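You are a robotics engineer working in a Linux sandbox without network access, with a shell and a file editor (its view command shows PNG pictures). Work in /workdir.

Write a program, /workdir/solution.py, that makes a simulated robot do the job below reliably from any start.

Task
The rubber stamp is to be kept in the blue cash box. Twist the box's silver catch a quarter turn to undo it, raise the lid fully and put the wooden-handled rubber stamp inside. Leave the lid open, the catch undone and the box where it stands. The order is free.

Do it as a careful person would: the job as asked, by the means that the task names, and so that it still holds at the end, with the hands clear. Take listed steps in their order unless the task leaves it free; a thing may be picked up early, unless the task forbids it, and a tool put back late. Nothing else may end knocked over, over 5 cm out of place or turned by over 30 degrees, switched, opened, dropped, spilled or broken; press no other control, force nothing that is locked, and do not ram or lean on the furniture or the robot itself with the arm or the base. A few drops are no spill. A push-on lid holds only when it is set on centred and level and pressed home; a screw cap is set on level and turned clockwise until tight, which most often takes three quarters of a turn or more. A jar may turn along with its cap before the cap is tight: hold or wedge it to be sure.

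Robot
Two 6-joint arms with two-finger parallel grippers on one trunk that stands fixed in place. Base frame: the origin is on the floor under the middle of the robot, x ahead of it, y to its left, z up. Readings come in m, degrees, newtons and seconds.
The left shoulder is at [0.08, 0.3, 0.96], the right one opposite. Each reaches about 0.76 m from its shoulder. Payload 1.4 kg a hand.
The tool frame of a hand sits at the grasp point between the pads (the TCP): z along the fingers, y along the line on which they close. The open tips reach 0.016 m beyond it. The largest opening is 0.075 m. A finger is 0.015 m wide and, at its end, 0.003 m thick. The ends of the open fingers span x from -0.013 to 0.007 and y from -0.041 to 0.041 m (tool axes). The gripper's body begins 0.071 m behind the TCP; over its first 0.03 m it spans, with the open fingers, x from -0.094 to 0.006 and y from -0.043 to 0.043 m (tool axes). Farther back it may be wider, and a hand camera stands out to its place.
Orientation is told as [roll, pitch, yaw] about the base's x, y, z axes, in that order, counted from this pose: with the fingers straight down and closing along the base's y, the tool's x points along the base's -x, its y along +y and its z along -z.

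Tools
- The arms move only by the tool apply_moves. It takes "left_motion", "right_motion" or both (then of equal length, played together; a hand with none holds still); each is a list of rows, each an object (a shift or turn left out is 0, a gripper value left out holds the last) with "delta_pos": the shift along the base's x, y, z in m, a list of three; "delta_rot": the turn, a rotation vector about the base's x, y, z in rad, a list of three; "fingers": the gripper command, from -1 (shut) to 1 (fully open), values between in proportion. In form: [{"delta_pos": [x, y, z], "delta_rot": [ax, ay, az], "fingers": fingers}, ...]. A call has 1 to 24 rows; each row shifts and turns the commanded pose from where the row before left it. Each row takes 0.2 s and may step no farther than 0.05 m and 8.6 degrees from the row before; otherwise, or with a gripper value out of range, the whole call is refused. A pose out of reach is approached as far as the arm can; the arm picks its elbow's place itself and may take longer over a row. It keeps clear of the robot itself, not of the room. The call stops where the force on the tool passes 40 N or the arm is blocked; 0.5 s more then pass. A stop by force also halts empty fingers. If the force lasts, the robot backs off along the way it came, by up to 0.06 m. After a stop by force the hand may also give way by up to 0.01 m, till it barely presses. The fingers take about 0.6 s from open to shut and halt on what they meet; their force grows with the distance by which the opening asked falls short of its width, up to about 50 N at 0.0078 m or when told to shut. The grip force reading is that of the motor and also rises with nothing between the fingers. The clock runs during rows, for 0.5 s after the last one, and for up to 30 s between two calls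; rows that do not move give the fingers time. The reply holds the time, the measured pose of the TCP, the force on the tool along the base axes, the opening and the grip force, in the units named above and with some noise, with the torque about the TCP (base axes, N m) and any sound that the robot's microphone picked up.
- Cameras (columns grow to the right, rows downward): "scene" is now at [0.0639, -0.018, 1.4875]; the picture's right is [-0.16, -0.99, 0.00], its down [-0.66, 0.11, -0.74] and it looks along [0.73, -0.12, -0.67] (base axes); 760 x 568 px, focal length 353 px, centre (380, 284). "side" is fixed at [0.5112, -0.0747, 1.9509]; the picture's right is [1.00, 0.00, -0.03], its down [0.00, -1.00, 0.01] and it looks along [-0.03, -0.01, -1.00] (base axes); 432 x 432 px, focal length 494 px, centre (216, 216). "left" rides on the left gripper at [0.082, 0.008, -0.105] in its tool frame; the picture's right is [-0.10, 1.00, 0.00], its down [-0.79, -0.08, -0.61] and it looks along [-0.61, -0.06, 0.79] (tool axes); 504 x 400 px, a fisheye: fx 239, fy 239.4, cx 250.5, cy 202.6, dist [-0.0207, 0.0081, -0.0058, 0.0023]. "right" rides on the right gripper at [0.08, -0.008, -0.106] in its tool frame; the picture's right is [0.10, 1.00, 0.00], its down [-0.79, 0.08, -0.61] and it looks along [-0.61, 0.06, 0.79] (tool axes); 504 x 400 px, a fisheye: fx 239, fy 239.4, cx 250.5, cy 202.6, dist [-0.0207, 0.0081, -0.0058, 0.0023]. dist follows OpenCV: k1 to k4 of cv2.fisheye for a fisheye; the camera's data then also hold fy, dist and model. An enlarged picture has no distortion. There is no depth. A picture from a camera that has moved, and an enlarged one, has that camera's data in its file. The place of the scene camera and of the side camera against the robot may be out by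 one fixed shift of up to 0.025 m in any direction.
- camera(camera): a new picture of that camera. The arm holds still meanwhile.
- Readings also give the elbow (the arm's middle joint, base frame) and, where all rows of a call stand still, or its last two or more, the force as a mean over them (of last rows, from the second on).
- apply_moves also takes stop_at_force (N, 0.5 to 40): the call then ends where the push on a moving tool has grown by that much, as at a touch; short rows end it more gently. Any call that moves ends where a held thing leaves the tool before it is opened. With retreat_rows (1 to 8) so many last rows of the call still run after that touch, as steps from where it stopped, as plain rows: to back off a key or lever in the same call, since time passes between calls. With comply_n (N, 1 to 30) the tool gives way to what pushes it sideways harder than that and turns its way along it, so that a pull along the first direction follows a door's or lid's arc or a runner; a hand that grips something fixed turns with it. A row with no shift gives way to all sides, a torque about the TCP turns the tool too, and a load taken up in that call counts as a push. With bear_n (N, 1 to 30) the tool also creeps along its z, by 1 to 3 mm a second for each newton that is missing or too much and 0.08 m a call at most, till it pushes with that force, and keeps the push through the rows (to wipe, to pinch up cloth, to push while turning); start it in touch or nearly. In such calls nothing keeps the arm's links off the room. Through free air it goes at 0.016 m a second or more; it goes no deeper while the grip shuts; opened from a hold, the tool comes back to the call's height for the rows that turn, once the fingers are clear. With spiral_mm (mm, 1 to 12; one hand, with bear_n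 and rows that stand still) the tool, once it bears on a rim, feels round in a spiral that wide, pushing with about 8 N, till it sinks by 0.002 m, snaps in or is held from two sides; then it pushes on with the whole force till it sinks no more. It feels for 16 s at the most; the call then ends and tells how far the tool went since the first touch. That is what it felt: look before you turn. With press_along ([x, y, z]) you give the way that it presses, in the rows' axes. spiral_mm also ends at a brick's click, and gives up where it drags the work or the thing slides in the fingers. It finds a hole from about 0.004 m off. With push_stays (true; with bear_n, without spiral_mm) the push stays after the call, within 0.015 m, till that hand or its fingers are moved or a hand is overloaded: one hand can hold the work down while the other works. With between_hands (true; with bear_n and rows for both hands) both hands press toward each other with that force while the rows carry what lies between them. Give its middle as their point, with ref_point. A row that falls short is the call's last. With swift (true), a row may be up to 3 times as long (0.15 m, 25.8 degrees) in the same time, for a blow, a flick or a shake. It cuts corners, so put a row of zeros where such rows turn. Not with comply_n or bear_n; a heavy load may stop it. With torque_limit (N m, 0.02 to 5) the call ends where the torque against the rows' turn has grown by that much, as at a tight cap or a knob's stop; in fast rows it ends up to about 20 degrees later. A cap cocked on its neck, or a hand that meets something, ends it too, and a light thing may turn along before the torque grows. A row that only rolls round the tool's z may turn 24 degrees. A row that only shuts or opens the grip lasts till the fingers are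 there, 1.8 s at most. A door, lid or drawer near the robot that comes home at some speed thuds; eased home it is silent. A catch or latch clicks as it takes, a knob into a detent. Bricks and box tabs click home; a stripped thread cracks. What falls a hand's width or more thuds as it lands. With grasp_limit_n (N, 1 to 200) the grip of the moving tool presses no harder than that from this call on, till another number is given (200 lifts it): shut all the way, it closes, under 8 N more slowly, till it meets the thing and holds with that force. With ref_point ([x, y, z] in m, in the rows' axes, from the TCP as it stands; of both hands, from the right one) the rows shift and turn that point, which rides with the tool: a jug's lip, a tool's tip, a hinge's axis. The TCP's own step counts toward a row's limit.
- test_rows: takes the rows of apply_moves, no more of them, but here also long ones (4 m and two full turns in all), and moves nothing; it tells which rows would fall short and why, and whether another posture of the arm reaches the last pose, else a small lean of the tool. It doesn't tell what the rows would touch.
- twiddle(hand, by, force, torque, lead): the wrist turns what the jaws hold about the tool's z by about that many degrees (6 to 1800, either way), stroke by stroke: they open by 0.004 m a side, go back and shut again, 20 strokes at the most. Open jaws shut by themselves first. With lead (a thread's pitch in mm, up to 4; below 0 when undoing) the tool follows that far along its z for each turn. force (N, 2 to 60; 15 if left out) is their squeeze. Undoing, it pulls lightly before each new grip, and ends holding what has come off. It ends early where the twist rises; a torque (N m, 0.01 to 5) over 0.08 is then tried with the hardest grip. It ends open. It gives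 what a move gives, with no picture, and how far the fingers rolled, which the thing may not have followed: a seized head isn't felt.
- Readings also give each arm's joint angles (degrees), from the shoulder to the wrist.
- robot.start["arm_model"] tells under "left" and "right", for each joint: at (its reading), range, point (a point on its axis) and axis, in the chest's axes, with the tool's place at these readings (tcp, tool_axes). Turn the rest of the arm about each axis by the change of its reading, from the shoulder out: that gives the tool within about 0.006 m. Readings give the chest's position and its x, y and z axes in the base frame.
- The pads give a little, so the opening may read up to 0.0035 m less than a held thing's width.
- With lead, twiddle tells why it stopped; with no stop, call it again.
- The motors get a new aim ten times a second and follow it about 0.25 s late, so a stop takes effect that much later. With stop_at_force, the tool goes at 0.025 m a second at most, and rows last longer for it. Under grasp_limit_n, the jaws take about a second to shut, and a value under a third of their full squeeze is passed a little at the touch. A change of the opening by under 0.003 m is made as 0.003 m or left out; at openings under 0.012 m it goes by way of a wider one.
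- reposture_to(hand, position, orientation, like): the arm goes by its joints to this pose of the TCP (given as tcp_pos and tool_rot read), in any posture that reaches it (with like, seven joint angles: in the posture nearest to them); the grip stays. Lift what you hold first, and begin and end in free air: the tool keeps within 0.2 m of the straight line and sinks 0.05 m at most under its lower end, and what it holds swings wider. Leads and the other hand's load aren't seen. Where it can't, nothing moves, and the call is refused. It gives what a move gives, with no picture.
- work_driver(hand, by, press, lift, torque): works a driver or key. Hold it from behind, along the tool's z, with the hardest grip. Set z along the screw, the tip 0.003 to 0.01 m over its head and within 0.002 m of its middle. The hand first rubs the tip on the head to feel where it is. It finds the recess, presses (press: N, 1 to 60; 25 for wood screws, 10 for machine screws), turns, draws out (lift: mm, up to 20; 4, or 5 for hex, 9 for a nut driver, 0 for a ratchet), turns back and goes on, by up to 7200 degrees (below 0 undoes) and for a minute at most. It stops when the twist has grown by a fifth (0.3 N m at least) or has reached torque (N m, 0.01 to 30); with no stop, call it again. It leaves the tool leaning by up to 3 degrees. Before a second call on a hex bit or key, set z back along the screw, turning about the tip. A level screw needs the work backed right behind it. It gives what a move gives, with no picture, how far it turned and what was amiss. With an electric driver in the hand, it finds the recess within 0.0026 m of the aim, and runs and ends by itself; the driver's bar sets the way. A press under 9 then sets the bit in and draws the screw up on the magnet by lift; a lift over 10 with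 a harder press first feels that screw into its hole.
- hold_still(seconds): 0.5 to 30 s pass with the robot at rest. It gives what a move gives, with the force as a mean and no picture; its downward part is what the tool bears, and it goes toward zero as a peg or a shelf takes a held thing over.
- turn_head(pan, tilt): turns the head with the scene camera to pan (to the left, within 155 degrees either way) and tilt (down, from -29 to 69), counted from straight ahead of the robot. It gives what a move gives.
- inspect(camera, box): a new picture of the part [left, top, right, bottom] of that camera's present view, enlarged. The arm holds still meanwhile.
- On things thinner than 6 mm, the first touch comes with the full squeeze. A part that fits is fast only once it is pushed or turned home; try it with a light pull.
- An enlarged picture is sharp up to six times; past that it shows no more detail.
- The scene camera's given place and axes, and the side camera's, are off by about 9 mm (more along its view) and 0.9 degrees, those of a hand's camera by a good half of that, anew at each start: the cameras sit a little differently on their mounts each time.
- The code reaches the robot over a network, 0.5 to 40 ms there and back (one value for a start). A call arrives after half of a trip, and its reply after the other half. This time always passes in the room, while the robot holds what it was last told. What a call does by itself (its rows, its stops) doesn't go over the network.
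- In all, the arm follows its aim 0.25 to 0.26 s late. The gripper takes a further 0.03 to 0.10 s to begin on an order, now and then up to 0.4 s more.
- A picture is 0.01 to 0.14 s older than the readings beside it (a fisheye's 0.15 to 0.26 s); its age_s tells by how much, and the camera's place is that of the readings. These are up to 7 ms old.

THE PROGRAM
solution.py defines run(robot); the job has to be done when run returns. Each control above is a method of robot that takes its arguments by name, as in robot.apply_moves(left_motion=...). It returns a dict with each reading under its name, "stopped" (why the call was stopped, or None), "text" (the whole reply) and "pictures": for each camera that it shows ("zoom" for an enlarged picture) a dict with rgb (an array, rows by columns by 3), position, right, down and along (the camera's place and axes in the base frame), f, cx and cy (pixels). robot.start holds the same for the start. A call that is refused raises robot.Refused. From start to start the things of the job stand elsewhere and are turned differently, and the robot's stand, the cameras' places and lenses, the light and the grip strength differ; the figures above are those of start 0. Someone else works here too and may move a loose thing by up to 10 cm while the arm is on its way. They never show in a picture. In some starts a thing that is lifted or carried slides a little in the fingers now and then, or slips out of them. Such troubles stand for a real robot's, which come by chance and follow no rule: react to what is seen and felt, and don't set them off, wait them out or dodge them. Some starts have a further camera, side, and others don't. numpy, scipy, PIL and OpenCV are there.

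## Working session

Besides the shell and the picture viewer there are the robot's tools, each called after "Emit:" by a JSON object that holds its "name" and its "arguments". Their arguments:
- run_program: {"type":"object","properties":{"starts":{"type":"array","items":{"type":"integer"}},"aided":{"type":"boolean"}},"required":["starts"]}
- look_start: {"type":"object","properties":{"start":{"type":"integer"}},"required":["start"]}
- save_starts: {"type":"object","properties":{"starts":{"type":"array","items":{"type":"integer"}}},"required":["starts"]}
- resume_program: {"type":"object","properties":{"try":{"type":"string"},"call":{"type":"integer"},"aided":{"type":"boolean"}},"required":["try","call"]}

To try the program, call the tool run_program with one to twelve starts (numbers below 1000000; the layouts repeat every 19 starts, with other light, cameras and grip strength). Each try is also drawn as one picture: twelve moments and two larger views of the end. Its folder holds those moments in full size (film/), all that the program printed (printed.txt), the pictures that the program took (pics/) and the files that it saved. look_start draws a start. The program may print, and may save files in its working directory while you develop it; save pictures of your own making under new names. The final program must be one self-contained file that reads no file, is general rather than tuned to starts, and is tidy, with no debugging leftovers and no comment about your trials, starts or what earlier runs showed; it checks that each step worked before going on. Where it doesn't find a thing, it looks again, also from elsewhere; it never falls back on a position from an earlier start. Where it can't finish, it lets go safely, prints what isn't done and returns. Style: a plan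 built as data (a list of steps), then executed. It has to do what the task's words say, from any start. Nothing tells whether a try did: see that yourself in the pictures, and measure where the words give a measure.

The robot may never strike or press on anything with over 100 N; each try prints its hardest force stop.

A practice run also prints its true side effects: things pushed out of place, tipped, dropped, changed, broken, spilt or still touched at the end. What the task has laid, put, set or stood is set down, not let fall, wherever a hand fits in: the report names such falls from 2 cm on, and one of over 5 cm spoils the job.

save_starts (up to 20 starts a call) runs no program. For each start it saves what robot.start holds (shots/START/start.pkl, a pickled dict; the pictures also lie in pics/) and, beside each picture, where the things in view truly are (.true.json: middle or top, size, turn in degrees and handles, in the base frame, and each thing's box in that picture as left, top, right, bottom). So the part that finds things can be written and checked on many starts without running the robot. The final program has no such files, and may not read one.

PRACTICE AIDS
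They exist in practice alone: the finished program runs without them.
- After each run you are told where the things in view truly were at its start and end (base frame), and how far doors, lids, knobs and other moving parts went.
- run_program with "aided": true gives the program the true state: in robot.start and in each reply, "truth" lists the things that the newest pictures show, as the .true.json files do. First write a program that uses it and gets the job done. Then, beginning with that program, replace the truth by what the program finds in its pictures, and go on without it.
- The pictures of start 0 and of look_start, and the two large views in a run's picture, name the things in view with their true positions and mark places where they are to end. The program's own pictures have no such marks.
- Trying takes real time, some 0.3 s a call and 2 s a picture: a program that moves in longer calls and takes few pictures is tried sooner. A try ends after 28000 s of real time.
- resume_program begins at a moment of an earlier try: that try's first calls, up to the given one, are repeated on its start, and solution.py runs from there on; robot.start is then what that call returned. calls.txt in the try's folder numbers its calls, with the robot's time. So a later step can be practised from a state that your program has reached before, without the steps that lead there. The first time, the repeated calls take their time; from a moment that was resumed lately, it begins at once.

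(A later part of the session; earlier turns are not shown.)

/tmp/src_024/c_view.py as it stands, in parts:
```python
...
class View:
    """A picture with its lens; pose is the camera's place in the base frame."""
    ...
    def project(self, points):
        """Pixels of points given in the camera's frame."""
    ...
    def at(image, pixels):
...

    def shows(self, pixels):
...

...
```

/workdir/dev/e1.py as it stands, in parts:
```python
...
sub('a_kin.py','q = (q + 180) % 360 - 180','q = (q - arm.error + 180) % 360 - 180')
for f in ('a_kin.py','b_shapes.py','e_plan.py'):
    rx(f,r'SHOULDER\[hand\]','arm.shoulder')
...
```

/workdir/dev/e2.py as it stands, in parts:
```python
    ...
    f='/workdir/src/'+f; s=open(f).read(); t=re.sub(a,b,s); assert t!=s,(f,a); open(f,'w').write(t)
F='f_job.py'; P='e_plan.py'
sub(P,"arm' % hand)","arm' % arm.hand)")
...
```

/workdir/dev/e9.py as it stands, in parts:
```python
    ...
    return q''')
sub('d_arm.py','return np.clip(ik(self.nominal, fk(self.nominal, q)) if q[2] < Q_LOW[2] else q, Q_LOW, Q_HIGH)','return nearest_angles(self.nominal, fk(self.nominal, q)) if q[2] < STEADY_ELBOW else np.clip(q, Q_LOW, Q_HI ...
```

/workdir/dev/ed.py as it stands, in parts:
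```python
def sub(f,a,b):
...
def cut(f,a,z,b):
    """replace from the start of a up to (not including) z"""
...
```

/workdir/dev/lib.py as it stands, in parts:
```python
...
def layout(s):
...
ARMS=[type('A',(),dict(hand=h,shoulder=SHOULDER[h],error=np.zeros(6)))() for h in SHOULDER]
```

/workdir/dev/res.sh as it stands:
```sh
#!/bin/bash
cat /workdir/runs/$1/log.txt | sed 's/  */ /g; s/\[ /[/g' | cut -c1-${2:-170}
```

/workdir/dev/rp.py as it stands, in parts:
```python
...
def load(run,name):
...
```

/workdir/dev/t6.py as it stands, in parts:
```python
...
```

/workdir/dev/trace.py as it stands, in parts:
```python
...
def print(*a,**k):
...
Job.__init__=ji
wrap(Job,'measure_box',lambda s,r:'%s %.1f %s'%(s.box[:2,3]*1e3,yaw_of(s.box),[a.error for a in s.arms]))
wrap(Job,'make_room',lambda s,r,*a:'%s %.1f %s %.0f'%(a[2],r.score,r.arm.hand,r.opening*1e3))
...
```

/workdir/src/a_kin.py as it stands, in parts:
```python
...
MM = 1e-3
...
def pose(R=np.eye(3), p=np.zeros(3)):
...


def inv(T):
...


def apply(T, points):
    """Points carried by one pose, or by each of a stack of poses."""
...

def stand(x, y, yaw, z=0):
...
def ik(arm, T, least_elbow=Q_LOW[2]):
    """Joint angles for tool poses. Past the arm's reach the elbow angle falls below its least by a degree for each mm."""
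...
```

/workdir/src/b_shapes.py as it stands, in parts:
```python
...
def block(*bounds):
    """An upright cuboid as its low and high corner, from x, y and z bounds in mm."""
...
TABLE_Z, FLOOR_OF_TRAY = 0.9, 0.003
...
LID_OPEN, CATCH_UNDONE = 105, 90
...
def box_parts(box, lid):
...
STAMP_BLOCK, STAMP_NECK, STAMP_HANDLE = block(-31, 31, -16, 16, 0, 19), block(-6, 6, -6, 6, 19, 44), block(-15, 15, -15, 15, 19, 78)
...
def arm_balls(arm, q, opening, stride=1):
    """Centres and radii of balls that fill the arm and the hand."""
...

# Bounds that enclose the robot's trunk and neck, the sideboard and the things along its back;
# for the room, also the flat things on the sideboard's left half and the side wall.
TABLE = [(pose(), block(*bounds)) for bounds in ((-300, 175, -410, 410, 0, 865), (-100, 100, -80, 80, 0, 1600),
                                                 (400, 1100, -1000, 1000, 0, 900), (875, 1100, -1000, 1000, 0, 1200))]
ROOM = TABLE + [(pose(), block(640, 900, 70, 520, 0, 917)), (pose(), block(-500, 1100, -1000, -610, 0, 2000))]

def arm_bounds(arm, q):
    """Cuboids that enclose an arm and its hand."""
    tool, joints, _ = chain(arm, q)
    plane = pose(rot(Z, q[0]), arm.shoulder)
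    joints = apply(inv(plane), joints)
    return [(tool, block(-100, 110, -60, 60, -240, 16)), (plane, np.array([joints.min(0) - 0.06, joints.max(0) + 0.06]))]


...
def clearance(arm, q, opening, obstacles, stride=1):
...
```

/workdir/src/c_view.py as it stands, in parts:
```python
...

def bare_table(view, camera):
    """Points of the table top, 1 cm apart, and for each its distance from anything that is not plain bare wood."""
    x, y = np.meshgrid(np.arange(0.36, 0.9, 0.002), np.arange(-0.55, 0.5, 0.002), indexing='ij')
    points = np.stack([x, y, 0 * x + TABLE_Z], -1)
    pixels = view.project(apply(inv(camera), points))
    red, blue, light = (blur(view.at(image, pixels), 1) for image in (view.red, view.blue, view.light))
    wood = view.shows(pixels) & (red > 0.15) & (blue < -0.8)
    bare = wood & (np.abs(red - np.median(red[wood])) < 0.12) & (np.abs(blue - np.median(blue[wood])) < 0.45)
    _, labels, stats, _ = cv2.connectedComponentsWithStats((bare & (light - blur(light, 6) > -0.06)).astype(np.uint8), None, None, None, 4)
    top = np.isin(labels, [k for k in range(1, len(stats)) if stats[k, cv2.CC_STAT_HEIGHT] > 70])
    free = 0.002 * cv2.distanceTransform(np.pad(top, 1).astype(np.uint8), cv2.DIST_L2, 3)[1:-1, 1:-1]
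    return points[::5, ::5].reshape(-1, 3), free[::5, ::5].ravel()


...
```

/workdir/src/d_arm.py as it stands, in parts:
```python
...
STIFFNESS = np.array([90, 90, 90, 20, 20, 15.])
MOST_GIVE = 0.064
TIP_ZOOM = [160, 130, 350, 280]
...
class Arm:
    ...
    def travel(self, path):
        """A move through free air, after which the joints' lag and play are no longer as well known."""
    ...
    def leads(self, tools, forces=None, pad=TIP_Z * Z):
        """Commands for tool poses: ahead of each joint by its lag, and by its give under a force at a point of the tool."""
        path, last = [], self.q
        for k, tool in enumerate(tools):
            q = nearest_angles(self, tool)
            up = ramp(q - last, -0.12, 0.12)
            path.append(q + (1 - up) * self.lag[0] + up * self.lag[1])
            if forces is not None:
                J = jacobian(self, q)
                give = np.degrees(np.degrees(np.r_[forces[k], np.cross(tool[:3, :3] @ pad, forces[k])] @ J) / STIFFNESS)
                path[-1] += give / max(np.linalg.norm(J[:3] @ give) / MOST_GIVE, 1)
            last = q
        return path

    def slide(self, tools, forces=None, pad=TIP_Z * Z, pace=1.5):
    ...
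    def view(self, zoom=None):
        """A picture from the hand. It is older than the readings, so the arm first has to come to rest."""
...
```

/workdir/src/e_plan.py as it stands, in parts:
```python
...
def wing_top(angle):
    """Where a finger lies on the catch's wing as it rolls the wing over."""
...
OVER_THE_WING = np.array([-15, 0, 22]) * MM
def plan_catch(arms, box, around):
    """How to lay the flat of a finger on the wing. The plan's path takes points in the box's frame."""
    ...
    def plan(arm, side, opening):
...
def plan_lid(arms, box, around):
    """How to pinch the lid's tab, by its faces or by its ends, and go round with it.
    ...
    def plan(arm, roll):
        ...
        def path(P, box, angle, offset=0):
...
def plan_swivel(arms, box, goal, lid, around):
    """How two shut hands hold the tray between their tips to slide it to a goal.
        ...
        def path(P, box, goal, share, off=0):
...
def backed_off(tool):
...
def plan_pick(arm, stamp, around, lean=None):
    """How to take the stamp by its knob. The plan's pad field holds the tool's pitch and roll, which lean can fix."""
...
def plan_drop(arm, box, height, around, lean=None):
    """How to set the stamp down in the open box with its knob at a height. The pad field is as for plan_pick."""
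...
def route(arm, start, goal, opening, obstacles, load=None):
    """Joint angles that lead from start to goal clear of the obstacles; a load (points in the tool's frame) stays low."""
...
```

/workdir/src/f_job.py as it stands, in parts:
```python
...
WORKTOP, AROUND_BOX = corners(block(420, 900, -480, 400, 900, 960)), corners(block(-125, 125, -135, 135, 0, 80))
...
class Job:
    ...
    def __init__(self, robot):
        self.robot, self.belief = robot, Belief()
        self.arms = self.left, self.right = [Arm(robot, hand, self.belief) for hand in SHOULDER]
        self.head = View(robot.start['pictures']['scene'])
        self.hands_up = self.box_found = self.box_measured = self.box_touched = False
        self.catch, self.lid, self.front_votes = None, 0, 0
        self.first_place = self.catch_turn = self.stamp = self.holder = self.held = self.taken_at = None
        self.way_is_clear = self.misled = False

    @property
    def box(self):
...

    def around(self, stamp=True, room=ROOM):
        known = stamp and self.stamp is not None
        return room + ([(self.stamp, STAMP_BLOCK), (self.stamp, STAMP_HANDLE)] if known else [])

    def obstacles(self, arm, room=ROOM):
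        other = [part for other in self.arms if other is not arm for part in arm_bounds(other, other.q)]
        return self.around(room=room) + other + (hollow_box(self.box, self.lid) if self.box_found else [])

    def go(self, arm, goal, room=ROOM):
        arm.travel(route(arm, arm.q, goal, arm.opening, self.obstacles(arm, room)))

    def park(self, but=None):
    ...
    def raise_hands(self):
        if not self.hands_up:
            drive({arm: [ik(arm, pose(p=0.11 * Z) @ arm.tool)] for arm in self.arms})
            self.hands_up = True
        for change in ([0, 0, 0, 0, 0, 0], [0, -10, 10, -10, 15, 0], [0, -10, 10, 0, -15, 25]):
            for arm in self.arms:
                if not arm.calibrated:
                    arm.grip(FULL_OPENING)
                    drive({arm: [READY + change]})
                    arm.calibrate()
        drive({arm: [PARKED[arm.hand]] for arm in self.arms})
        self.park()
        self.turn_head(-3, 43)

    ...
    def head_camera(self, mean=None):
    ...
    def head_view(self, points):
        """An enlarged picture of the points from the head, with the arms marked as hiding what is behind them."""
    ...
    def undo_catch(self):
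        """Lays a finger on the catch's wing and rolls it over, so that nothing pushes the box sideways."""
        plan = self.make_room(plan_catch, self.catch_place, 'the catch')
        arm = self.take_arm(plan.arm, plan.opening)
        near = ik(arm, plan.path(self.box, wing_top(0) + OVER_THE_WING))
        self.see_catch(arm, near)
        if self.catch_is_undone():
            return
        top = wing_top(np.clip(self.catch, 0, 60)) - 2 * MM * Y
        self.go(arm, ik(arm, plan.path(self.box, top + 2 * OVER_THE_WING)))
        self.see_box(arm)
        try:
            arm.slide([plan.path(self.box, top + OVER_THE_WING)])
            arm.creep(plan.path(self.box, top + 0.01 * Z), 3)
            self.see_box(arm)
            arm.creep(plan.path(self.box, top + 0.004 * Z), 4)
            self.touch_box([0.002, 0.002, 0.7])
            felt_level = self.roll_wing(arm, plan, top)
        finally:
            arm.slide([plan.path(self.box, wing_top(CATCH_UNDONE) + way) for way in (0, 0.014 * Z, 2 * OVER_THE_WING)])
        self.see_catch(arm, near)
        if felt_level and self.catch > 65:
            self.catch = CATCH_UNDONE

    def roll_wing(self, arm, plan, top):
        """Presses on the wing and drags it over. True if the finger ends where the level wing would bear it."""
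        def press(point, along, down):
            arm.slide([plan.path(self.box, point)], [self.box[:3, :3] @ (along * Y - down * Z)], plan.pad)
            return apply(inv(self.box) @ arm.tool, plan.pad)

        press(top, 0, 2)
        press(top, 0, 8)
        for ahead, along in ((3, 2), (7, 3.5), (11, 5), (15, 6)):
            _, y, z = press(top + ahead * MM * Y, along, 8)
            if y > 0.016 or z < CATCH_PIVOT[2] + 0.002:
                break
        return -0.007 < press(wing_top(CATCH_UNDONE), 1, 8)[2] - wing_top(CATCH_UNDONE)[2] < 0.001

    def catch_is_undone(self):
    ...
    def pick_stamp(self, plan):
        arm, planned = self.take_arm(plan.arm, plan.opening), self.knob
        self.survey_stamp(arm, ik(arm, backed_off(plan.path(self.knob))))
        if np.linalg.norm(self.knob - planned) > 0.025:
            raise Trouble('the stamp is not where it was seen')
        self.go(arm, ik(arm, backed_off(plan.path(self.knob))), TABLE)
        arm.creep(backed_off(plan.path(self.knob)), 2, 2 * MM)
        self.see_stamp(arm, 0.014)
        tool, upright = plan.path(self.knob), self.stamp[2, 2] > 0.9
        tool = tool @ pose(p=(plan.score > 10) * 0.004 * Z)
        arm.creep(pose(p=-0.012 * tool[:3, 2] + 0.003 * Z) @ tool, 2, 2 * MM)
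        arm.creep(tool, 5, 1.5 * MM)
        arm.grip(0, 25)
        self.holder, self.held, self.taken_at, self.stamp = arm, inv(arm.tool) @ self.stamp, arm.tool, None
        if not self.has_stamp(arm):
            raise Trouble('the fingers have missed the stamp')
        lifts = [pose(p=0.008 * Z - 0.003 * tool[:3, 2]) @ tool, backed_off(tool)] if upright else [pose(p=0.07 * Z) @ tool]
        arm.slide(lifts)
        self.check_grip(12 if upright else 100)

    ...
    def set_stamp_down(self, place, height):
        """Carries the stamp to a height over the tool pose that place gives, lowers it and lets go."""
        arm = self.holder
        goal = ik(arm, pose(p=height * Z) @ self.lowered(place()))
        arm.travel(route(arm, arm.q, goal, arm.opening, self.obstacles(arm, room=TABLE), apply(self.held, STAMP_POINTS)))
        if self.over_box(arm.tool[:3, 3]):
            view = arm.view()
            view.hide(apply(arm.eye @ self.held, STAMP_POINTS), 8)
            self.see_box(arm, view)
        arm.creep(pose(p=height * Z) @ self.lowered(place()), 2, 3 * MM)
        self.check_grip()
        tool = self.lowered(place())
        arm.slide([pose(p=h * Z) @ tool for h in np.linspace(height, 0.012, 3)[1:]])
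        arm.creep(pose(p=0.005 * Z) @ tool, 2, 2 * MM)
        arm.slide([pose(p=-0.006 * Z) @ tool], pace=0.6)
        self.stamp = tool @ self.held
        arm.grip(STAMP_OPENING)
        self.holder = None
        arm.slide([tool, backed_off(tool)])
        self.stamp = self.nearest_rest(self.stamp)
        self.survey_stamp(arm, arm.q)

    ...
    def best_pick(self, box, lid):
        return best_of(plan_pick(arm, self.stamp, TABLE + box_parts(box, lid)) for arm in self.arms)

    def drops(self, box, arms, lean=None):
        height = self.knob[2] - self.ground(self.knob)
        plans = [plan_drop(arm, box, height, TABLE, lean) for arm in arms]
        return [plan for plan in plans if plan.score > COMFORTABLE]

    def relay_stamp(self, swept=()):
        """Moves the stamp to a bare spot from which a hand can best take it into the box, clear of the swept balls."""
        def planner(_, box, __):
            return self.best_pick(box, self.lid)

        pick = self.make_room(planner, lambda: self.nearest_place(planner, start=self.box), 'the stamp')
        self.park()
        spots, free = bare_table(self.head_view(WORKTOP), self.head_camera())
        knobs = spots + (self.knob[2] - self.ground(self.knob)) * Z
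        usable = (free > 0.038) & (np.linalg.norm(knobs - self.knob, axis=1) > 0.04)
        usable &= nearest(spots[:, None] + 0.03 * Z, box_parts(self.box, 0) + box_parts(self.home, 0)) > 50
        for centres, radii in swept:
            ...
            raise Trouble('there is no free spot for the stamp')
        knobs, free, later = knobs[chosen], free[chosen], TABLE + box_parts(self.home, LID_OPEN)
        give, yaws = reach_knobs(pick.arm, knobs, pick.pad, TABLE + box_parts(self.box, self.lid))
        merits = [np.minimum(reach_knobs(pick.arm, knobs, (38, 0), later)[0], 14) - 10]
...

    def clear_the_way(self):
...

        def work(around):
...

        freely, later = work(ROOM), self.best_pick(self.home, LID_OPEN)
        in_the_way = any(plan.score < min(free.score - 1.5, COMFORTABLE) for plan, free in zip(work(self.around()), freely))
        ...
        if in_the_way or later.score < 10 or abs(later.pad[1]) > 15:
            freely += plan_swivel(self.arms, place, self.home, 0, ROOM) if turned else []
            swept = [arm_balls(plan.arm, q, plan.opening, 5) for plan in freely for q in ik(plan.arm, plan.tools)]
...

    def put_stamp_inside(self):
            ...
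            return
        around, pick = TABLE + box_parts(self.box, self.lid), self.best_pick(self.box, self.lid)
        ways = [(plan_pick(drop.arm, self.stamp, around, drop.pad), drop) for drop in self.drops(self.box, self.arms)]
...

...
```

```bash
cd /workdir/dev; cat > e10.py <<'EOF'
from ed import *
cut('b_shapes.py',"# Bounds that enclose the robot's trunk",'def arm_bounds','''def furniture(edge):
    """Bounds that enclose the robot's trunk and neck, the sideboard whose front edge is at this x, and the things along its back."""
    robot = [block(-300, 175, -410, 410, 0, 865), block(-100, 100, -80, 80, 0, 1600)]
    sideboard = [block(-60, 650, -1000, 1000, 0, 900), block(405, 650, -1000, 1000, 0, 1200)]
    return [(pose(), part) for part in robot] + [(pose(p=edge * X), part) for part in sideboard]


# Bounds that enclose the flat things on the sideboard's left half, and the side wall.
CLUTTER = [(pose(), block(640, 900, 70, 520, 0, 917)), (pose(), block(-500, 1100, -1000, -610, 0, 2000))]


''')
sub('c_view.py','''def bare_table(view, camera):''','''def front_edge(view, camera):
    """The x of the sideboard's front edge: there the colour changes all along a line."""
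    x, y = np.meshgrid(np.arange(0.34, 0.62, 0.002), np.arange(-0.45, 0.3, 0.004), indexing='ij')
    pixels = view.project(apply(inv(camera), np.stack([x, y, 0 * x + TABLE_Z], -1)))
    colours = np.ma.masked_array([view.at(image, pixels) for image in (view.light, view.red, view.blue / 2)], [~view.shows(pixels)] * 3)
    steps = np.ma.median(colours[:, 6:] - colours[:, :-6], 2).filled(0)
    return x[3 + np.argmax(np.linalg.norm(steps, axis=0)), 0]


def bare_table(view, camera):''')
sub('c_view.py','wood = view.shows(pixels) & (red > 0.15) & (blue < -0.8)','wood = view.shows(pixels) & (red > 0.15) & (blue < -0.8) & (x > front_edge(view, camera) + 0.02)')
sub('f_job.py','''        self.way_is_clear = self.misled = False
''','''        self.way_is_clear = self.misled = False
        self.furniture = furniture(0.44)
''')
sub('f_job.py','''    def around(self, stamp=True, room=ROOM):
        known = stamp and self.stamp is not None
        return room + ([(self.stamp, STAMP_BLOCK), (self.stamp, STAMP_HANDLE)] if known else [])

    def obstacles(self, arm, room=ROOM):''','''    def around(self, stamp=True, clutter=True):
        known = stamp and self.stamp is not None
        return self.furniture + clutter * CLUTTER + known * [(self.stamp, STAMP_BLOCK), (self.stamp, STAMP_HANDLE)]

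    def obstacles(self, arm, clutter=True):''')
sub('f_job.py','return self.around(room=room) + other','return self.around(clutter=clutter) + other')
sub('f_job.py','''    def go(self, arm, goal, room=ROOM):
        arm.travel(route(arm, arm.q, goal, arm.opening, self.obstacles(arm, room)))''','''    def go(self, arm, goal, clutter=True):
        arm.travel(route(arm, arm.q, goal, arm.opening, self.obstacles(arm, clutter)))''')
sub('f_job.py','''        self.park()
        self.box_measured = True''','''        self.park()
        self.furniture, self.box_measured = furniture(front_edge(self.head_view(WORKTOP), self.head_camera())), True''')
sub('f_job.py','backed_off(plan.path(self.knob))), TABLE)','backed_off(plan.path(self.knob))), clutter=False)')
sub('f_job.py','self.obstacles(arm, room=TABLE)','self.obstacles(arm, clutter=False)')
sub('f_job.py','self.stamp, TABLE + box_parts(box, lid))','self.stamp, self.furniture + box_parts(box, lid))')
sub('f_job.py','plan_drop(arm, box, height, TABLE, lean)','plan_drop(arm, box, height, self.furniture, lean)')
sub('f_job.py','free[chosen], TABLE + box_parts','free[chosen], self.furniture + box_parts')
sub('f_job.py','pick.pad, TABLE + box_parts','pick.pad, self.furniture + box_parts')
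sub('f_job.py','work(ROOM)','work(self.around(stamp=False))')
sub('f_job.py','place, self.home, 0, ROOM)','place, self.home, 0, self.around(stamp=False))')
sub('f_job.py','around, pick = TABLE + box_parts','around, pick = self.furniture + box_parts')
# total lead
sub('d_arm.py','''                path[-1] += give / max(np.linalg.norm(J[:3] @ give) / MOST_GIVE, 1)
''','''                lead = path[-1] - q + give
                path[-1] = q + lead / max(np.linalg.norm(J[:3] @ lead) / MOST_LEAD, 1)
''')
sub('d_arm.py','MOST_GIVE = 0.064','MOST_LEAD = 0.058')
# the wing
sub('f_job.py','''            arm.slide([plan.path(self.box, wing_top(CATCH_UNDONE) + way) for way in (0, 0.014 * Z, 2 * OVER_THE_WING)])
''','''            self.leave_wing(arm, plan)
''')
sub('f_job.py','''        return -0.007 < press(wing_top(CATCH_UNDONE), 1, 8)[2] - wing_top(CATCH_UNDONE)[2] < 0.001
''','''        return -0.007 < press(wing_top(CATCH_UNDONE) + 3 * MM * X, 1, 8)[2] - wing_top(CATCH_UNDONE)[2] < 0.001

    def leave_wing(self, arm, plan):
        """Lifts the finger off; if it has slipped past the wing, it first goes round the wing's end."""
        here, level = apply(inv(self.box) @ arm.tool, plan.pad), wing_top(CATCH_UNDONE)
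        if here[2] < level[2] - 0.008:
            here[0] = level[0] = min(here[0], -0.127)
        arm.slide([plan.path(self.box, point) for point in (here, level + 0.014 * Z, wing_top(CATCH_UNDONE) + 2 * OVER_THE_WING)])
''')
EOF
python3 e10.py; grep -n "ROOM\|TABLE\b" *.py | cut -c1-120 | head; sed -i "s/^wrap(Job,'measure_box',lambda s,r:'%s %.1f %s'%(s.box\[:2,3\]\*1e3,yaw_of(s.box),\[a.error for a in s.arms\]))/wrap(Job,'measure_box',lambda s,r:'%s %.1f %s edge %.3f'%(s.box[:2,3]*1e3,yaw_of(s.box),[a.error for a in s.arms],s.furniture[2][0][0,3]))/" trace.py; echo 'TABLE=furniture(0.468); ROOM=TABLE+CLUTTER' >> lib.py; python3 t6.py; ./build.sh 1500 trace.py; OMP_NUM_THREADS=1 timeout 300 python3 mock.py 6 | tail -5; grep -m3 -n "measure\|Error" /tmp/log.txt
```

```text
b1.py:3:p=plan_lid(B,ROOM+[(S,STAMP_BLOCK),(S,STAMP_HANDLE)]); print(p.hand,p.score,p.opening)
b5.py:3:obs=TABLE[:2]+arm_bounds('right',PARKED['right'])
e10.py:29:sub('f_job.py','''    def around(self, stamp=True, room=ROOM):
e10.py:33:    def obstacles(self, arm, room=ROOM):''','''    def around(self, stamp=True, clutter=True):
e10.py:39:sub('f_job.py','''    def go(self, arm, goal, room=ROOM):
e10.py:45:sub('f_job.py','backed_off(plan.path(self.knob))), TABLE)','backed_off(plan.path(self.knob))), clutter=False)'
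e10.py:46:sub('f_job.py','self.obstacles(arm, room=TABLE)','self.obstacles(arm, clutter=False)')
e10.py:47:sub('f_job.py','self.stamp, TABLE + box_parts(box, lid))','self.stamp, self.furniture + box_parts(box, lid))')
e10.py:48:sub('f_job.py','plan_drop(arm, box, height, TABLE, lean)','plan_drop(arm, box, height, self.furniture, lean)')
e10.py:49:sub('f_job.py','free[chosen], TABLE + box_parts','free[chosen], self.furniture + box_parts')
mock ok 6 49 calls 176 rows
4:#42 measure_box ! the box is not where it was seen
7:#46 measure_box ! the box is not where it was seen
```

Emit:
{"name": "run_program", "arguments": {"starts": [29,30,31,34], "aided": true}}

```text
start 29: the program ran to its end; ended at 208 s after 153 calls; force stops 0; side effects: none; picture: runs/029_start29/film.png
truly, at the start (base frame, m): cash box catch middle [0.704, 0.13, 0.937], turned to 0.0 degrees (shut 0.0, open 90.0); cash box lid middle [0.672, 0.044, 0.976], turned to -0.0 degrees (shut 0.0, open 105.0); rubber stamp middle [0.704, -0.159, 0.939], turned 83.0 degrees; cash box middle [0.673, 0.039, 0.927], turned -107.0 degrees; stock card middle [0.62, 0.39, 0.9], turned -90.0 degrees; top side drawer unit drawer middle [0.762, 0.2, 0.773], slid to 0.0 (shut 0.0, open 0.475); ink pad middle [0.81, 0.3, 0.908], turned 0.0 degrees; microfibre cloth middle [0.751, -0.529, 0.903], its own corners [[0.581, -0.695, 0.903], [0.905, -0.697, 0.904], [0.913, -0.374, 0.903], [0.59, -0.372, 0.905]], 100% lying open; side cupboard door middle [0.565, -0.402, 0.485], turned to 0.0 degrees (shut 0.0, open 108.0); coin middle [0.83, -0.19, 0.901], turned 60.0 degrees
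truly, at the end (base frame, m): cash box catch middle [0.703, 0.126, 0.927], turned to 90.0 degrees (shut 0.0, open 90.0); cash box lid middle [0.635, -0.091, 1.038], turned to 105.0 degrees (shut 0.0, open 105.0); rubber stamp middle [0.592, 0.045, 0.943], turned 50.0 degrees; cash box middle [0.671, 0.034, 0.927], turned -105.0 degrees; stock card middle [0.62, 0.39, 0.9], turned -90.0 degrees
truly, parts that move: cash box catch turns from 0 (shut) to 90 (open) degrees: 0 at the start, 0 to 90 on the way, 90 at the end; cash box lid turns from 0 (shut) to 105 (open) degrees: -0 at the start, -0 to 105 on the way, 105 at the end; top side drawer unit drawer slides from 0 (shut) to 475 (open) mm: 0 at the start, 0 to 0 on the way, 0 at the end; side cupboard door turns from 0 (shut) to 108 (open) degrees: 0 at the start, 0 to 0 on the way, 0 at the end; stapler arm turns from 0 (shut) to 9 (open) degrees: -0 at the start, -0 to -0 on the way, -0 at the end; second side drawer unit drawer slides from 0 (shut) to 475 (open) mm: 0 at the start, 0 to 0 on the way, 0 at the end

start 30: the program ran to its end; ended at 358 s after 229 calls; force stops 0; side effects: none; picture: runs/029_start30/film.png
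truly, at the start (base frame, m): cash box catch middle [0.644, 0.108, 0.937], turned to 0.0 degrees (shut 0.0, open 90.0); cash box lid middle [0.552, 0.103, 0.976], turned to -0.0 degrees (shut 0.0, open 105.0); rubber stamp middle [0.765, -0.032, 0.939], turned -150.0 degrees; cash box middle [0.548, 0.1, 0.927], turned -174.0 degrees; stock card middle [0.57, 0.39, 0.9], turned -90.0 degrees; top side drawer unit drawer middle [0.712, 0.2, 0.773], slid to 0.0 (shut 0.0, open 0.475); ink pad middle [0.76, 0.3, 0.908], turned 0.0 degrees; microfibre cloth middle [0.701, -0.529, 0.903], its own corners [[0.531, -0.695, 0.903], [0.855, -0.697, 0.904], [0.863, -0.374, 0.903], [0.54, -0.372, 0.905]], 100% lying open; coin middle [0.78, -0.19, 0.901], turned 60.0 degrees; coin middle [0.78, -0.15, 0.901], turned 30.0 degrees; second side drawer unit drawer middle [0.712, 0.2, 0.619], slid to 0.0 (shut 0.0, open 0.475); coin middle [0.78, -0.11, 0.901], turned 0.0 degrees; side cupboard door middle [0.515, -0.402, 0.485], turned to 0.0 degrees (shut 0.0, open 108.0)
truly, at the end (base frame, m): cash box catch middle [0.645, 0.093, 0.927], turned to 90.0 degrees (shut 0.0, open 90.0); cash box lid middle [0.418, 0.096, 1.038], turned to 105.0 degrees (shut 0.0, open 105.0); rubber stamp middle [0.556, 0.045, 0.943], turned -126.0 degrees; cash box middle [0.548, 0.097, 0.927], turned -178.0 degrees; stock card middle [0.57, 0.39, 0.9], turned -90.0 degrees; microfibre cloth middle [0.701, -0.529, 0.903], its own corners [[0.531, -0.695, 0.903], [0.855, -0.697, 0.904], [0.863, -0.374, 0.903], [0.54, -0.372, 0.905]], 100% lying open
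truly, parts that move: cash box catch turns from 0 (shut) to 90 (open) degrees: 0 at the start, 0 to 90 on the way, 90 at the end; cash box lid turns from 0 (shut) to 105 (open) degrees: -0 at the start, -0 to 105 on the way, 105 at the end; top side drawer unit drawer slides from 0 (shut) to 475 (open) mm: 0 at the start, 0 to 0 on the way, 0 at the end; second side drawer unit drawer slides from 0 (shut) to 475 (open) mm: 0 at the start, 0 to 0 on the way, 0 at the end; side cupboard door turns from 0 (shut) to 108 (open) degrees: 0 at the start, 0 to 0 on the way, 0 at the end; stapler arm turns from 0 (shut) to 9 (open) degrees: -0 at the start, -0 to -0 on the way, -0 at the end; spray bottle trigger turns from 0 (shut) to 20 (open) degrees: -0 at the start, -0 to -0 on the way, -0 at the end

start 31: the program ran to its end; ended at 108 s after 35 calls; force stops 0; side effects: none; picture: runs/029_start31/film.png
truly, at the start (base frame, m): cash box catch middle [0.685, 0.111, 0.937], turned to 0.0 degrees (shut 0.0, open 90.0); cash box lid middle [0.594, 0.095, 0.976], turned to -0.0 degrees (shut 0.0, open 105.0); rubber stamp middle [0.624, -0.15, 0.939], turned 19.0 degrees; cash box middle [0.591, 0.091, 0.927], turned -167.0 degrees; stock card middle [0.52, 0.49, 0.9], turned -90.0 degrees; microfibre cloth middle [0.651, -0.429, 0.903], its own corners [[0.481, -0.595, 0.903], [0.805, -0.597, 0.904], [0.813, -0.274, 0.903], [0.49, -0.272, 0.905]], 100% lying open; top side drawer unit drawer middle [0.662, 0.3, 0.773], slid to 0.0 (shut 0.0, open 0.475); ink pad middle [0.71, 0.4, 0.908], turned 0.0 degrees; side cupboard door middle [0.465, -0.302, 0.485], turned to 0.0 degrees (shut 0.0, open 108.0); second side drawer unit drawer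 middle [0.662, 0.3, 0.619], slid to 0.0 (shut 0.0, open 0.475)
truly, at the end (base frame, m): cash box catch middle [0.685, 0.111, 0.937], turned to 0.0 degrees (shut 0.0, open 90.0); cash box lid middle [0.594, 0.095, 0.976], turned to -0.0 degrees (shut 0.0, open 105.0); rubber stamp middle [0.624, -0.15, 0.939], turned 19.0 degrees; cash box middle [0.591, 0.091, 0.927], turned -167.0 degrees; stock card middle [0.52, 0.49, 0.9], turned -90.0 degrees; microfibre cloth middle [0.651, -0.429, 0.903], its own corners [[0.481, -0.595, 0.903], [0.805, -0.597, 0.904], [0.813, -0.274, 0.903], [0.49, -0.272, 0.905]], 100% lying open; ink pad middle [0.71, 0.4, 0.908], turned 0.0 degrees
truly, parts that move: cash box catch turns from 0 (shut) to 90 (open) degrees: 0 at the start, 0 to 0 on the way, 0 at the end; cash box lid turns from 0 (shut) to 105 (open) degrees: -0 at the start, -0 to -0 on the way, -0 at the end; top side drawer unit drawer slides from 0 (shut) to 475 (open) mm: 0 at the start, 0 to 0 on the way, 0 at the end; side cupboard door turns from 0 (shut) to 108 (open) degrees: 0 at the start, 0 to 0 on the way, 0 at the end; second side drawer unit drawer slides from 0 (shut) to 475 (open) mm: 0 at the start, 0 to 0 on the way, 0 at the end

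start 34: the program ran to its end; ended at 223 s after 165 calls; force stops 0; side effects: none; picture: runs/029_start34/film.png
truly, at the start (base frame, m): cash box catch middle [0.687, 0.057, 0.937], turned to 0.0 degrees (shut 0.0, open 90.0); cash box lid middle [0.677, -0.035, 0.976], turned to -0.0 degrees (shut 0.0, open 105.0); rubber stamp middle [0.656, -0.198, 0.939], turned -121.0 degrees; cash box middle [0.68, -0.039, 0.927], turned -93.0 degrees; stock card middle [0.57, 0.34, 0.9], turned -90.0 degrees; top side drawer unit drawer middle [0.712, 0.15, 0.773], slid to 0.0 (shut 0.0, open 0.475); ink pad middle [0.76, 0.25, 0.908], turned 0.0 degrees; coin middle [0.78, -0.24, 0.901], turned 60.0 degrees; coin middle [0.78, -0.2, 0.901], turned 30.0 degrees; coin middle [0.78, -0.16, 0.901], turned 0.0 degrees; microfibre cloth middle [0.701, -0.579, 0.903], its own corners [[0.531, -0.745, 0.903], [0.855, -0.747, 0.904], [0.863, -0.424, 0.903], [0.54, -0.422, 0.905]], 100% lying open; side cupboard door middle [0.515, -0.452, 0.485], turned to 0.0 degrees (shut 0.0, open 108.0); second side drawer unit drawer middle [0.712, 0.15, 0.619], slid to 0.0 (shut 0.0, open 0.475)
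truly, at the end (base frame, m): cash box catch middle [0.675, 0.053, 0.927], turned to 88.6 degrees (shut 0.0, open 90.0); cash box lid middle [0.669, -0.174, 1.038], turned to 105.0 degrees (shut 0.0, open 105.0); rubber stamp middle [0.603, -0.06, 0.943], turned -114.0 degrees; cash box middle [0.669, -0.043, 0.927], turned -89.0 degrees; stock card middle [0.57, 0.34, 0.9], turned -90.0 degrees
truly, parts that move: cash box catch turns from 0 (shut) to 90 (open) degrees: 0 at the start, 0 to 89.4 on the way, 88.6 at the end; cash box lid turns from 0 (shut) to 105 (open) degrees: -0 at the start, -0 to 105 on the way, 105 at the end; top side drawer unit drawer slides from 0 (shut) to 475 (open) mm: 0 at the start, 0 to 0 on the way, 0 at the end; side cupboard door turns from 0 (shut) to 108 (open) degrees: 0 at the start, 0 to 0 on the way, 0 at the end; second side drawer unit drawer slides from 0 (shut) to 475 (open) mm: 0 at the start, 0 to 0 on the way, 0 at the end; stapler arm turns from 0 (shut) to 9 (open) degrees: -0 at the start, -0 to -0 on the way, -0 at the end
```

```bash
cd /workdir; ./dev/res.sh 029_start31 150; for s in 29 30 34; do echo == $s; ./dev/res.sh 029_start$s 135 | grep -E "False|!|creep|swivel|STOP|TEXT|make_room|END|edge"; done; ./dev/res.sh 029_start34 135 | grep -E "press|see_catch|grip"
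```

```text
 #16 tell_front 13.1 yaw -167 
 #16 spot_box True [563.5 95.5] -167.1 lid 0 
 #19 see_box l True 0.99 tip [166.1 -285.8 198.4] moved [27.2 -13.6 -6.1]
 #19 tell_front 30.0 yaw -167 
 #23 see_box r True 0.95 tip [295.2 306.1 234.8] moved [9.6 2.8 6.9]
 #23 tell_front 45.4 yaw -167 
#25 measure_box [595.7 91.4] -166.9 [array([0.3, 0.2, -0.1, 1.8, 0.6, 1.7]), array([-0.2, -0.1, -0.1, -1.6, -1.4, -2.1])] edge 0.420 9s
 #27 refit_stamp 0.62 [623.1 -149.5 963.0] up 1.0 
#27 find_stamp [623.1 -149.5 963.0] up 1.0 
 #27 nearest_place 30 [0.0 0.0] 25s
 #27 make_room the stamp 14.0 right 60 
 #28 relay_stamp ! there is no free spot for the stamp
 #29 spot_box True [595.9 91.2] -166.9 lid 0 
 #29 make_room the stamp 14.0 right 60 
 #30 relay_stamp ! there is no free spot for the stamp
 #31 spot_box True [595.9 91.3] -166.9 lid 0 
 #31 make_room the stamp 14.0 right 60 
 #32 relay_stamp ! there is no free spot for the stamp
 #33 spot_box True [595.9 91.3] -166.9 lid 0 
 #33 make_room the stamp 14.0 right 60 
 #34 relay_stamp ! there is no free spot for the stamp
 #35 spot_box True [596.0 91.3] -166.9 lid 0 
 #35 swivel ! the hands cannot get at both sides of the box
 #35 ABORT
 #35 END T[c0 l-0 box [0.591, 0.091] -167 st [0.624, -0.15, 0.939] t0] 196s cpu 99s
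== 29
#25 measure_box [678.5 36.0] -107.6 [array([0.3, 0.0, -0.3, -4.9, -2.1, 0.7]), array([0.1, 0.0, -0.1, -1.2, -1.0, -1.0])] edge 0.520 12
 #27 make_room the catch 7.6 left 75 
 #57 make_room the lid 9.2 left 27 
 #86 make_room the stamp 13.0 right 60 
 #105 creep off [-0.8 -0.2 -3.0] q3 78
 #140 creep off [-1.2 -0.2 -7.8] q3 33
 #145 creep off [-0.1 1.1 -3.1] q3 54
#153 END T[c90 l105 box [0.671, 0.034] -105 st [0.592, 0.045, 0.943] t0] 281s cpu 24s
== 30
#25 measure_box [552.0 101.0] -174.0 [array([-0.0, 0.2, 0.0, -0.4, 1.6, 2.2]), array([0.4, 0.1, -0.2, -0.5, -0.3, -2.8])] edge 0.474 10
 #27 make_room the stamp 7.4 right 60 
 #46 creep off [-0.7 1.6 -5.3] q3 80
 #81 swivel ! a finger has slipped off the box
 #109 swivel T[c0 l-0 box [0.555, 0.108] -144 st [0.72, -0.238, 0.939] t0] 50s
 #109 make_room the catch 6.1 left 75 54s
 #138 make_room the lid 8.7 left 27 
 #178 see_box r False 0.56 tip [64.8 163.1 42.8] moved [0.0 -0.2 -0.0]
#192 swivel T[c90 l105 box [0.548, 0.097] -178 st [0.72, -0.238, 0.939] t0] 72s
 #217 creep off [-1.0 -0.8 -3.8] q3 50
#229 END T[c90 l105 box [0.548, 0.097] -178 st [0.556, 0.045, 0.943] t0] 535s cpu 63s
== 34
#24 measure_box [683.7 -41.5] -93.4 [array([0.2, 0.1, -0.3, -4.1, 0.7, 0.3]), array([0.0, -0.0, -0.1, -3.8, -0.2, -0.1])] edge 0.468 
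 #26 make_room the stamp 14.0 right 60 
 #50 creep off [2.6 0.0 3.0] q3 45
 #56 make_room the catch 9.0 left 75 
 #61 see_box l False 0.69 tip [-162.2 20.4 139.3] moved [0.0 -0.0 -0.0]
 #61 see_catch ! the box is not where it was seen
 #63 make_room the catch 9.0 left 75 
 #92 make_room the lid 9.1 right 27 
 #152 creep off [0.7 1.0 -5.4] q3 32
 #157 creep off [3.5 1.2 6.0] q3 52
#165 END T[c89 l105 box [0.669, -0.043] -89 st [0.603, -0.06, 0.943] t0] 309s cpu 26s
 #39 grip 30.1
 #42 check_grip 0.58 knob [-1.3 0.3 6.2] up 1.00 op 30.1 
 #47 check_grip 0.63 knob [-2.0 -1.4 4.1] up 1.00 op 30.1 
 #61 see_catch ! the box is not where it was seen
 #68 see_catch 0.0 T[c0 l-0 box [0.68, -0.039] -93 st [0.672, -0.302, 0.939] t0] 
 #81 press [-110.0 -2.0 42.0] off [-0.0 0.0 0.4] c1 l-0 [0.68, -0.039]
 #82 press [-110.0 -2.0 42.0] off [1.7 -0.6 -1.0] c1 l-0 [0.68, -0.039]
 #83 press [-110.0 1.0 42.0] off [-0.6 1.9 -0.9] c20 l-0 [0.68, -0.039]
 #84 press [-110.0 5.0 42.0] off [-1.7 3.5 -2.5] c42 l-0 [0.68, -0.039]
 #85 press [-110.0 9.0 42.0] off [-1.9 3.7 -5.9] c65 l-0 [0.68, -0.039]
 #86 press [-110.0 13.0 42.0] off [-3.9 1.4 -11.4] c89 l-0 [0.68, -0.039]
 #87 press [-107.0 12.5 31.5] off [-3.7 0.5 -0.9] c88 l-0 [0.68, -0.039]
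 #92 see_catch 87.5 T[c88 l-0 box [0.68, -0.039] -93 st [0.672, -0.302, 0.939] t0] 
 #114 grip 7.5
 #115 press [-84.6 -79.7 111.5] off [2.0 2.1 4.5] c88 l18 [0.68, -0.039]
 #116 press [-54.9 -79.7 166.8] off [4.9 1.8 2.5] c88 l38 [0.68, -0.04]
 #117 press [-18.6 -79.7 201.5] off [6.5 1.8 -0.7] c89 l53 [0.679, -0.042]
 #118 press [25.9 -79.7 225.0] off [9.4 2.2 -2.7] c89 l68 [0.677, -0.045]
 #119 press [75.1 -79.7 235.2] off [4.6 3.1 -3.6] c89 l84 [0.674, -0.042]
 #120 press [125.2 -79.7 231.5] off [7.2 2.3 -3.7] c89 l100 [0.67, -0.043]
 #144 grip 30.4
 #147 check_grip 0.66 knob [-9.7 -1.2 6.4] up 1.00 op 30.2 
 #154 check_grip 0.77 knob [-5.5 -0.3 13.3] up 0.97 op 30.2 
```

```bash
cd /workdir/dev; ls ../runs/029_start31/pics | grep zoom.png | tr '\n' ' '; cat > t8.py <<'EOF'
from rp import *
import time
run='029_start31'; B,S=layout(12)
v=View(load(run,sys.argv[1]))
around=furniture(0.42)+CLUTTER
place=B@stand(0,0,30)
pl=[plan_catch(ARMS,place,around),plan_lid(ARMS,place,around)]+plan_swivel(ARMS,B,place,0,around)+plan_swivel(ARMS,place,B,0,around)
for p in pl: print(p.arm.hand,round(p.score,1),p.pad.ravel()*1e3)
st=[(S,STAMP_BLOCK),(S,STAMP_HANDLE)]
for p in plan_swivel(ARMS,B,place,0,around+st)+plan_swivel(ARMS,place,B,0,around+st): print('with stamp',p.arm.hand,round(p.score,1),p.pad.ravel()*1e3)
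cam=pose(p=[0.03,-0.004,0])@v.pose
spots,free=bare_table(v,cam)
x,y=np.meshgrid(np.arange(0.36,0.9,0.001),np.arange(-0.55,0.5,0.001),indexing='ij')
px=v.project(apply(inv(cam),np.stack([x,y,0*x+TABLE_Z],-1))); im=np.stack([v.at(v.rgb[...,k],px) for k in (2,1,0)],-1).clip(0,255).astype(np.uint8).copy()
P=lambda p:(int((p[1]+.55)*1e3),int((p[0]-.36)*1e3))
gap=np.full(len(spots),9.)
for p in pl:
    for q in ik(p.arm,p.tools):
        c,r=arm_balls(p.arm,q,p.opening,5); gap=np.minimum(gap,(np.linalg.norm(spots[:,None]+0.04*Z-c,axis=2)-r).min(1))
for p,f,g in zip(spots,free,gap):
    if f>0.038: cv2.circle(im,P(p),2,(0,255,0),-1)
    if g<0.07: cv2.circle(im,P(p),3,(0,0,255),1)
cv2.circle(im,P(B[:3,3]),210,(255,255,255),1)
cv2.imwrite('/workdir/view/a.png',im[::-1,::-1])
EOF
python3 t8.py 031_zoom
```

```text
006_zoom.png 010_zoom.png 017_zoom.png 018_zoom.png 028_zoom.png 029_zoom.png 030_zoom.png 031_zoom.png 033_zoom.png 034_zoom.png 036_zoom.png 037_zoom.png 039_zoom.png 040_zoom.png 042_zoom.png left 7.3 [-3.  41.5  9. ]
left 9.4 [-1.  0. 11.]
left 9.0 [   66.3  -125.     35.     -0.  -1000.     -0. ]
right 4.8 [   0.  125.   35.    0. 1000.    0.]
left 9.0 [  -34.  -125.    35.    -0. -1000.    -0.]
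right 6.9 [  66.3  125.    35.     0.  1000.     0. ]
with stamp left 9.0 [   66.3  -125.     35.     -0.  -1000.     -0. ]
with stamp right -3.9 [  66.3  125.    35.     0.  1000.     0. ]
with stamp left 9.0 [  -34.  -125.    35.    -0. -1000.    -0.]
with stamp right -4.7 [  66.3  125.    35.     0.  1000.     0. ]
```

View /workdir/view/a.png

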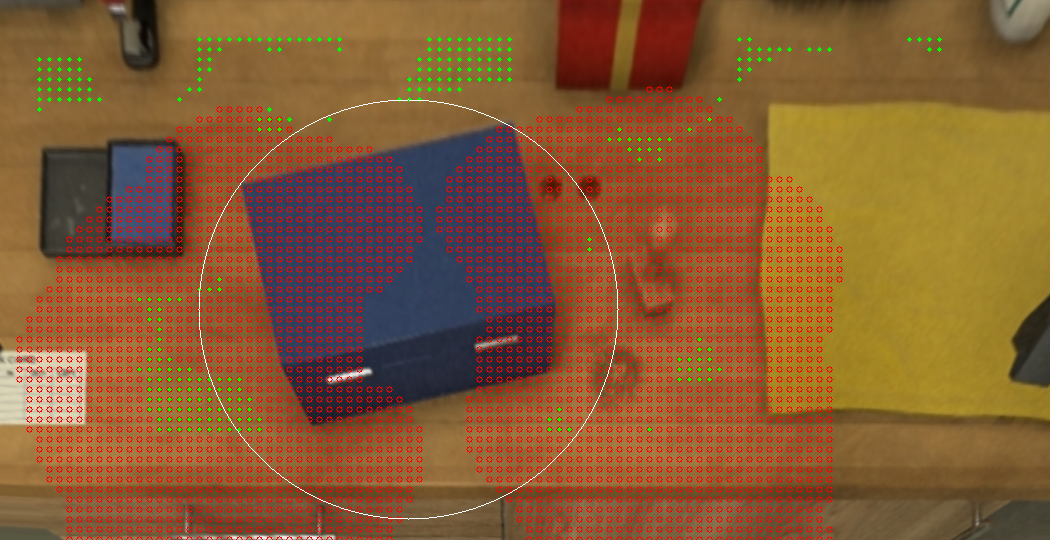

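```bash
cd /workdir/dev; cat > t9.py <<'EOF'
from rp import *
import time
B,S=layout(12)
around=furniture(0.42)+CLUTTER
place=B@stand(0,0,30)
pl=[plan_catch(ARMS,place,around),plan_lid(ARMS,place,around)]+plan_swivel(ARMS,B,place,0,around)+plan_swivel(ARMS,place,B,0,around)
for x,y in ((.53,-.22),(.76,-.16),(.78,-.21),(.48,-.15),(.48,-.05),(.62,-.225),(.7,-.225)):
    s=stand(x,y,0,.9); st=[(s,STAMP_BLOCK),(s,STAMP_HANDLE)]; t=time.time()
    g=[round(float(clearance(p.arm,ik(p.arm,p.tools),p.opening,st).min())) for p in pl]
    print(x,y,g,[round(p.score,1) for p in plan_swivel(ARMS,B,place,0,around+st)+plan_swivel(ARMS,place,B,0,around+st)],'pick %.1f'%plan_pick(ARMS[1],s,furniture(.42)+box_parts(B,105)).score,round(time.time()-t))
EOF
python3 t9.py
```

```text
0.53 -0.22 [368, 294, 348, -19, 396, -23] [np.float64(9.0), np.float64(4.1), np.float64(9.0), np.float64(5.3)] pick 14.0 7
0.76 -0.16 [281, 368, 401, -4, 399, 19] [np.float64(9.0), np.float64(7.1), np.float64(9.0), np.float64(6.9)] pick 12.8 5
0.78 -0.21 [334, 421, 451, 37, 452, 29] [np.float64(9.0), np.float64(4.8), np.float64(9.0), np.float64(6.9)] pick 12.1 5
0.48 -0.15 [313, 227, 271, -7, 328, -20] [np.float64(9.0), np.float64(3.9), np.float64(9.0), np.float64(4.3)] pick 14.0 7
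0.48 -0.05 [216, 163, 178, -31, 232, 33] [np.float64(9.0), np.float64(4.8), np.float64(9.0), np.float64(7.3)] pick 10.6 5
0.62 -0.225 [347, 333, 379, -10, 416, -27] [np.float64(9.0), np.float64(3.5), np.float64(9.0), np.float64(5.9)] pick 14.0 5
0.7 -0.225 [342, 379, 415, 13, 441, -6] [np.float64(9.0), np.float64(4.8), np.float64(9.0), np.float64(6.2)] pick 14.0 5
```

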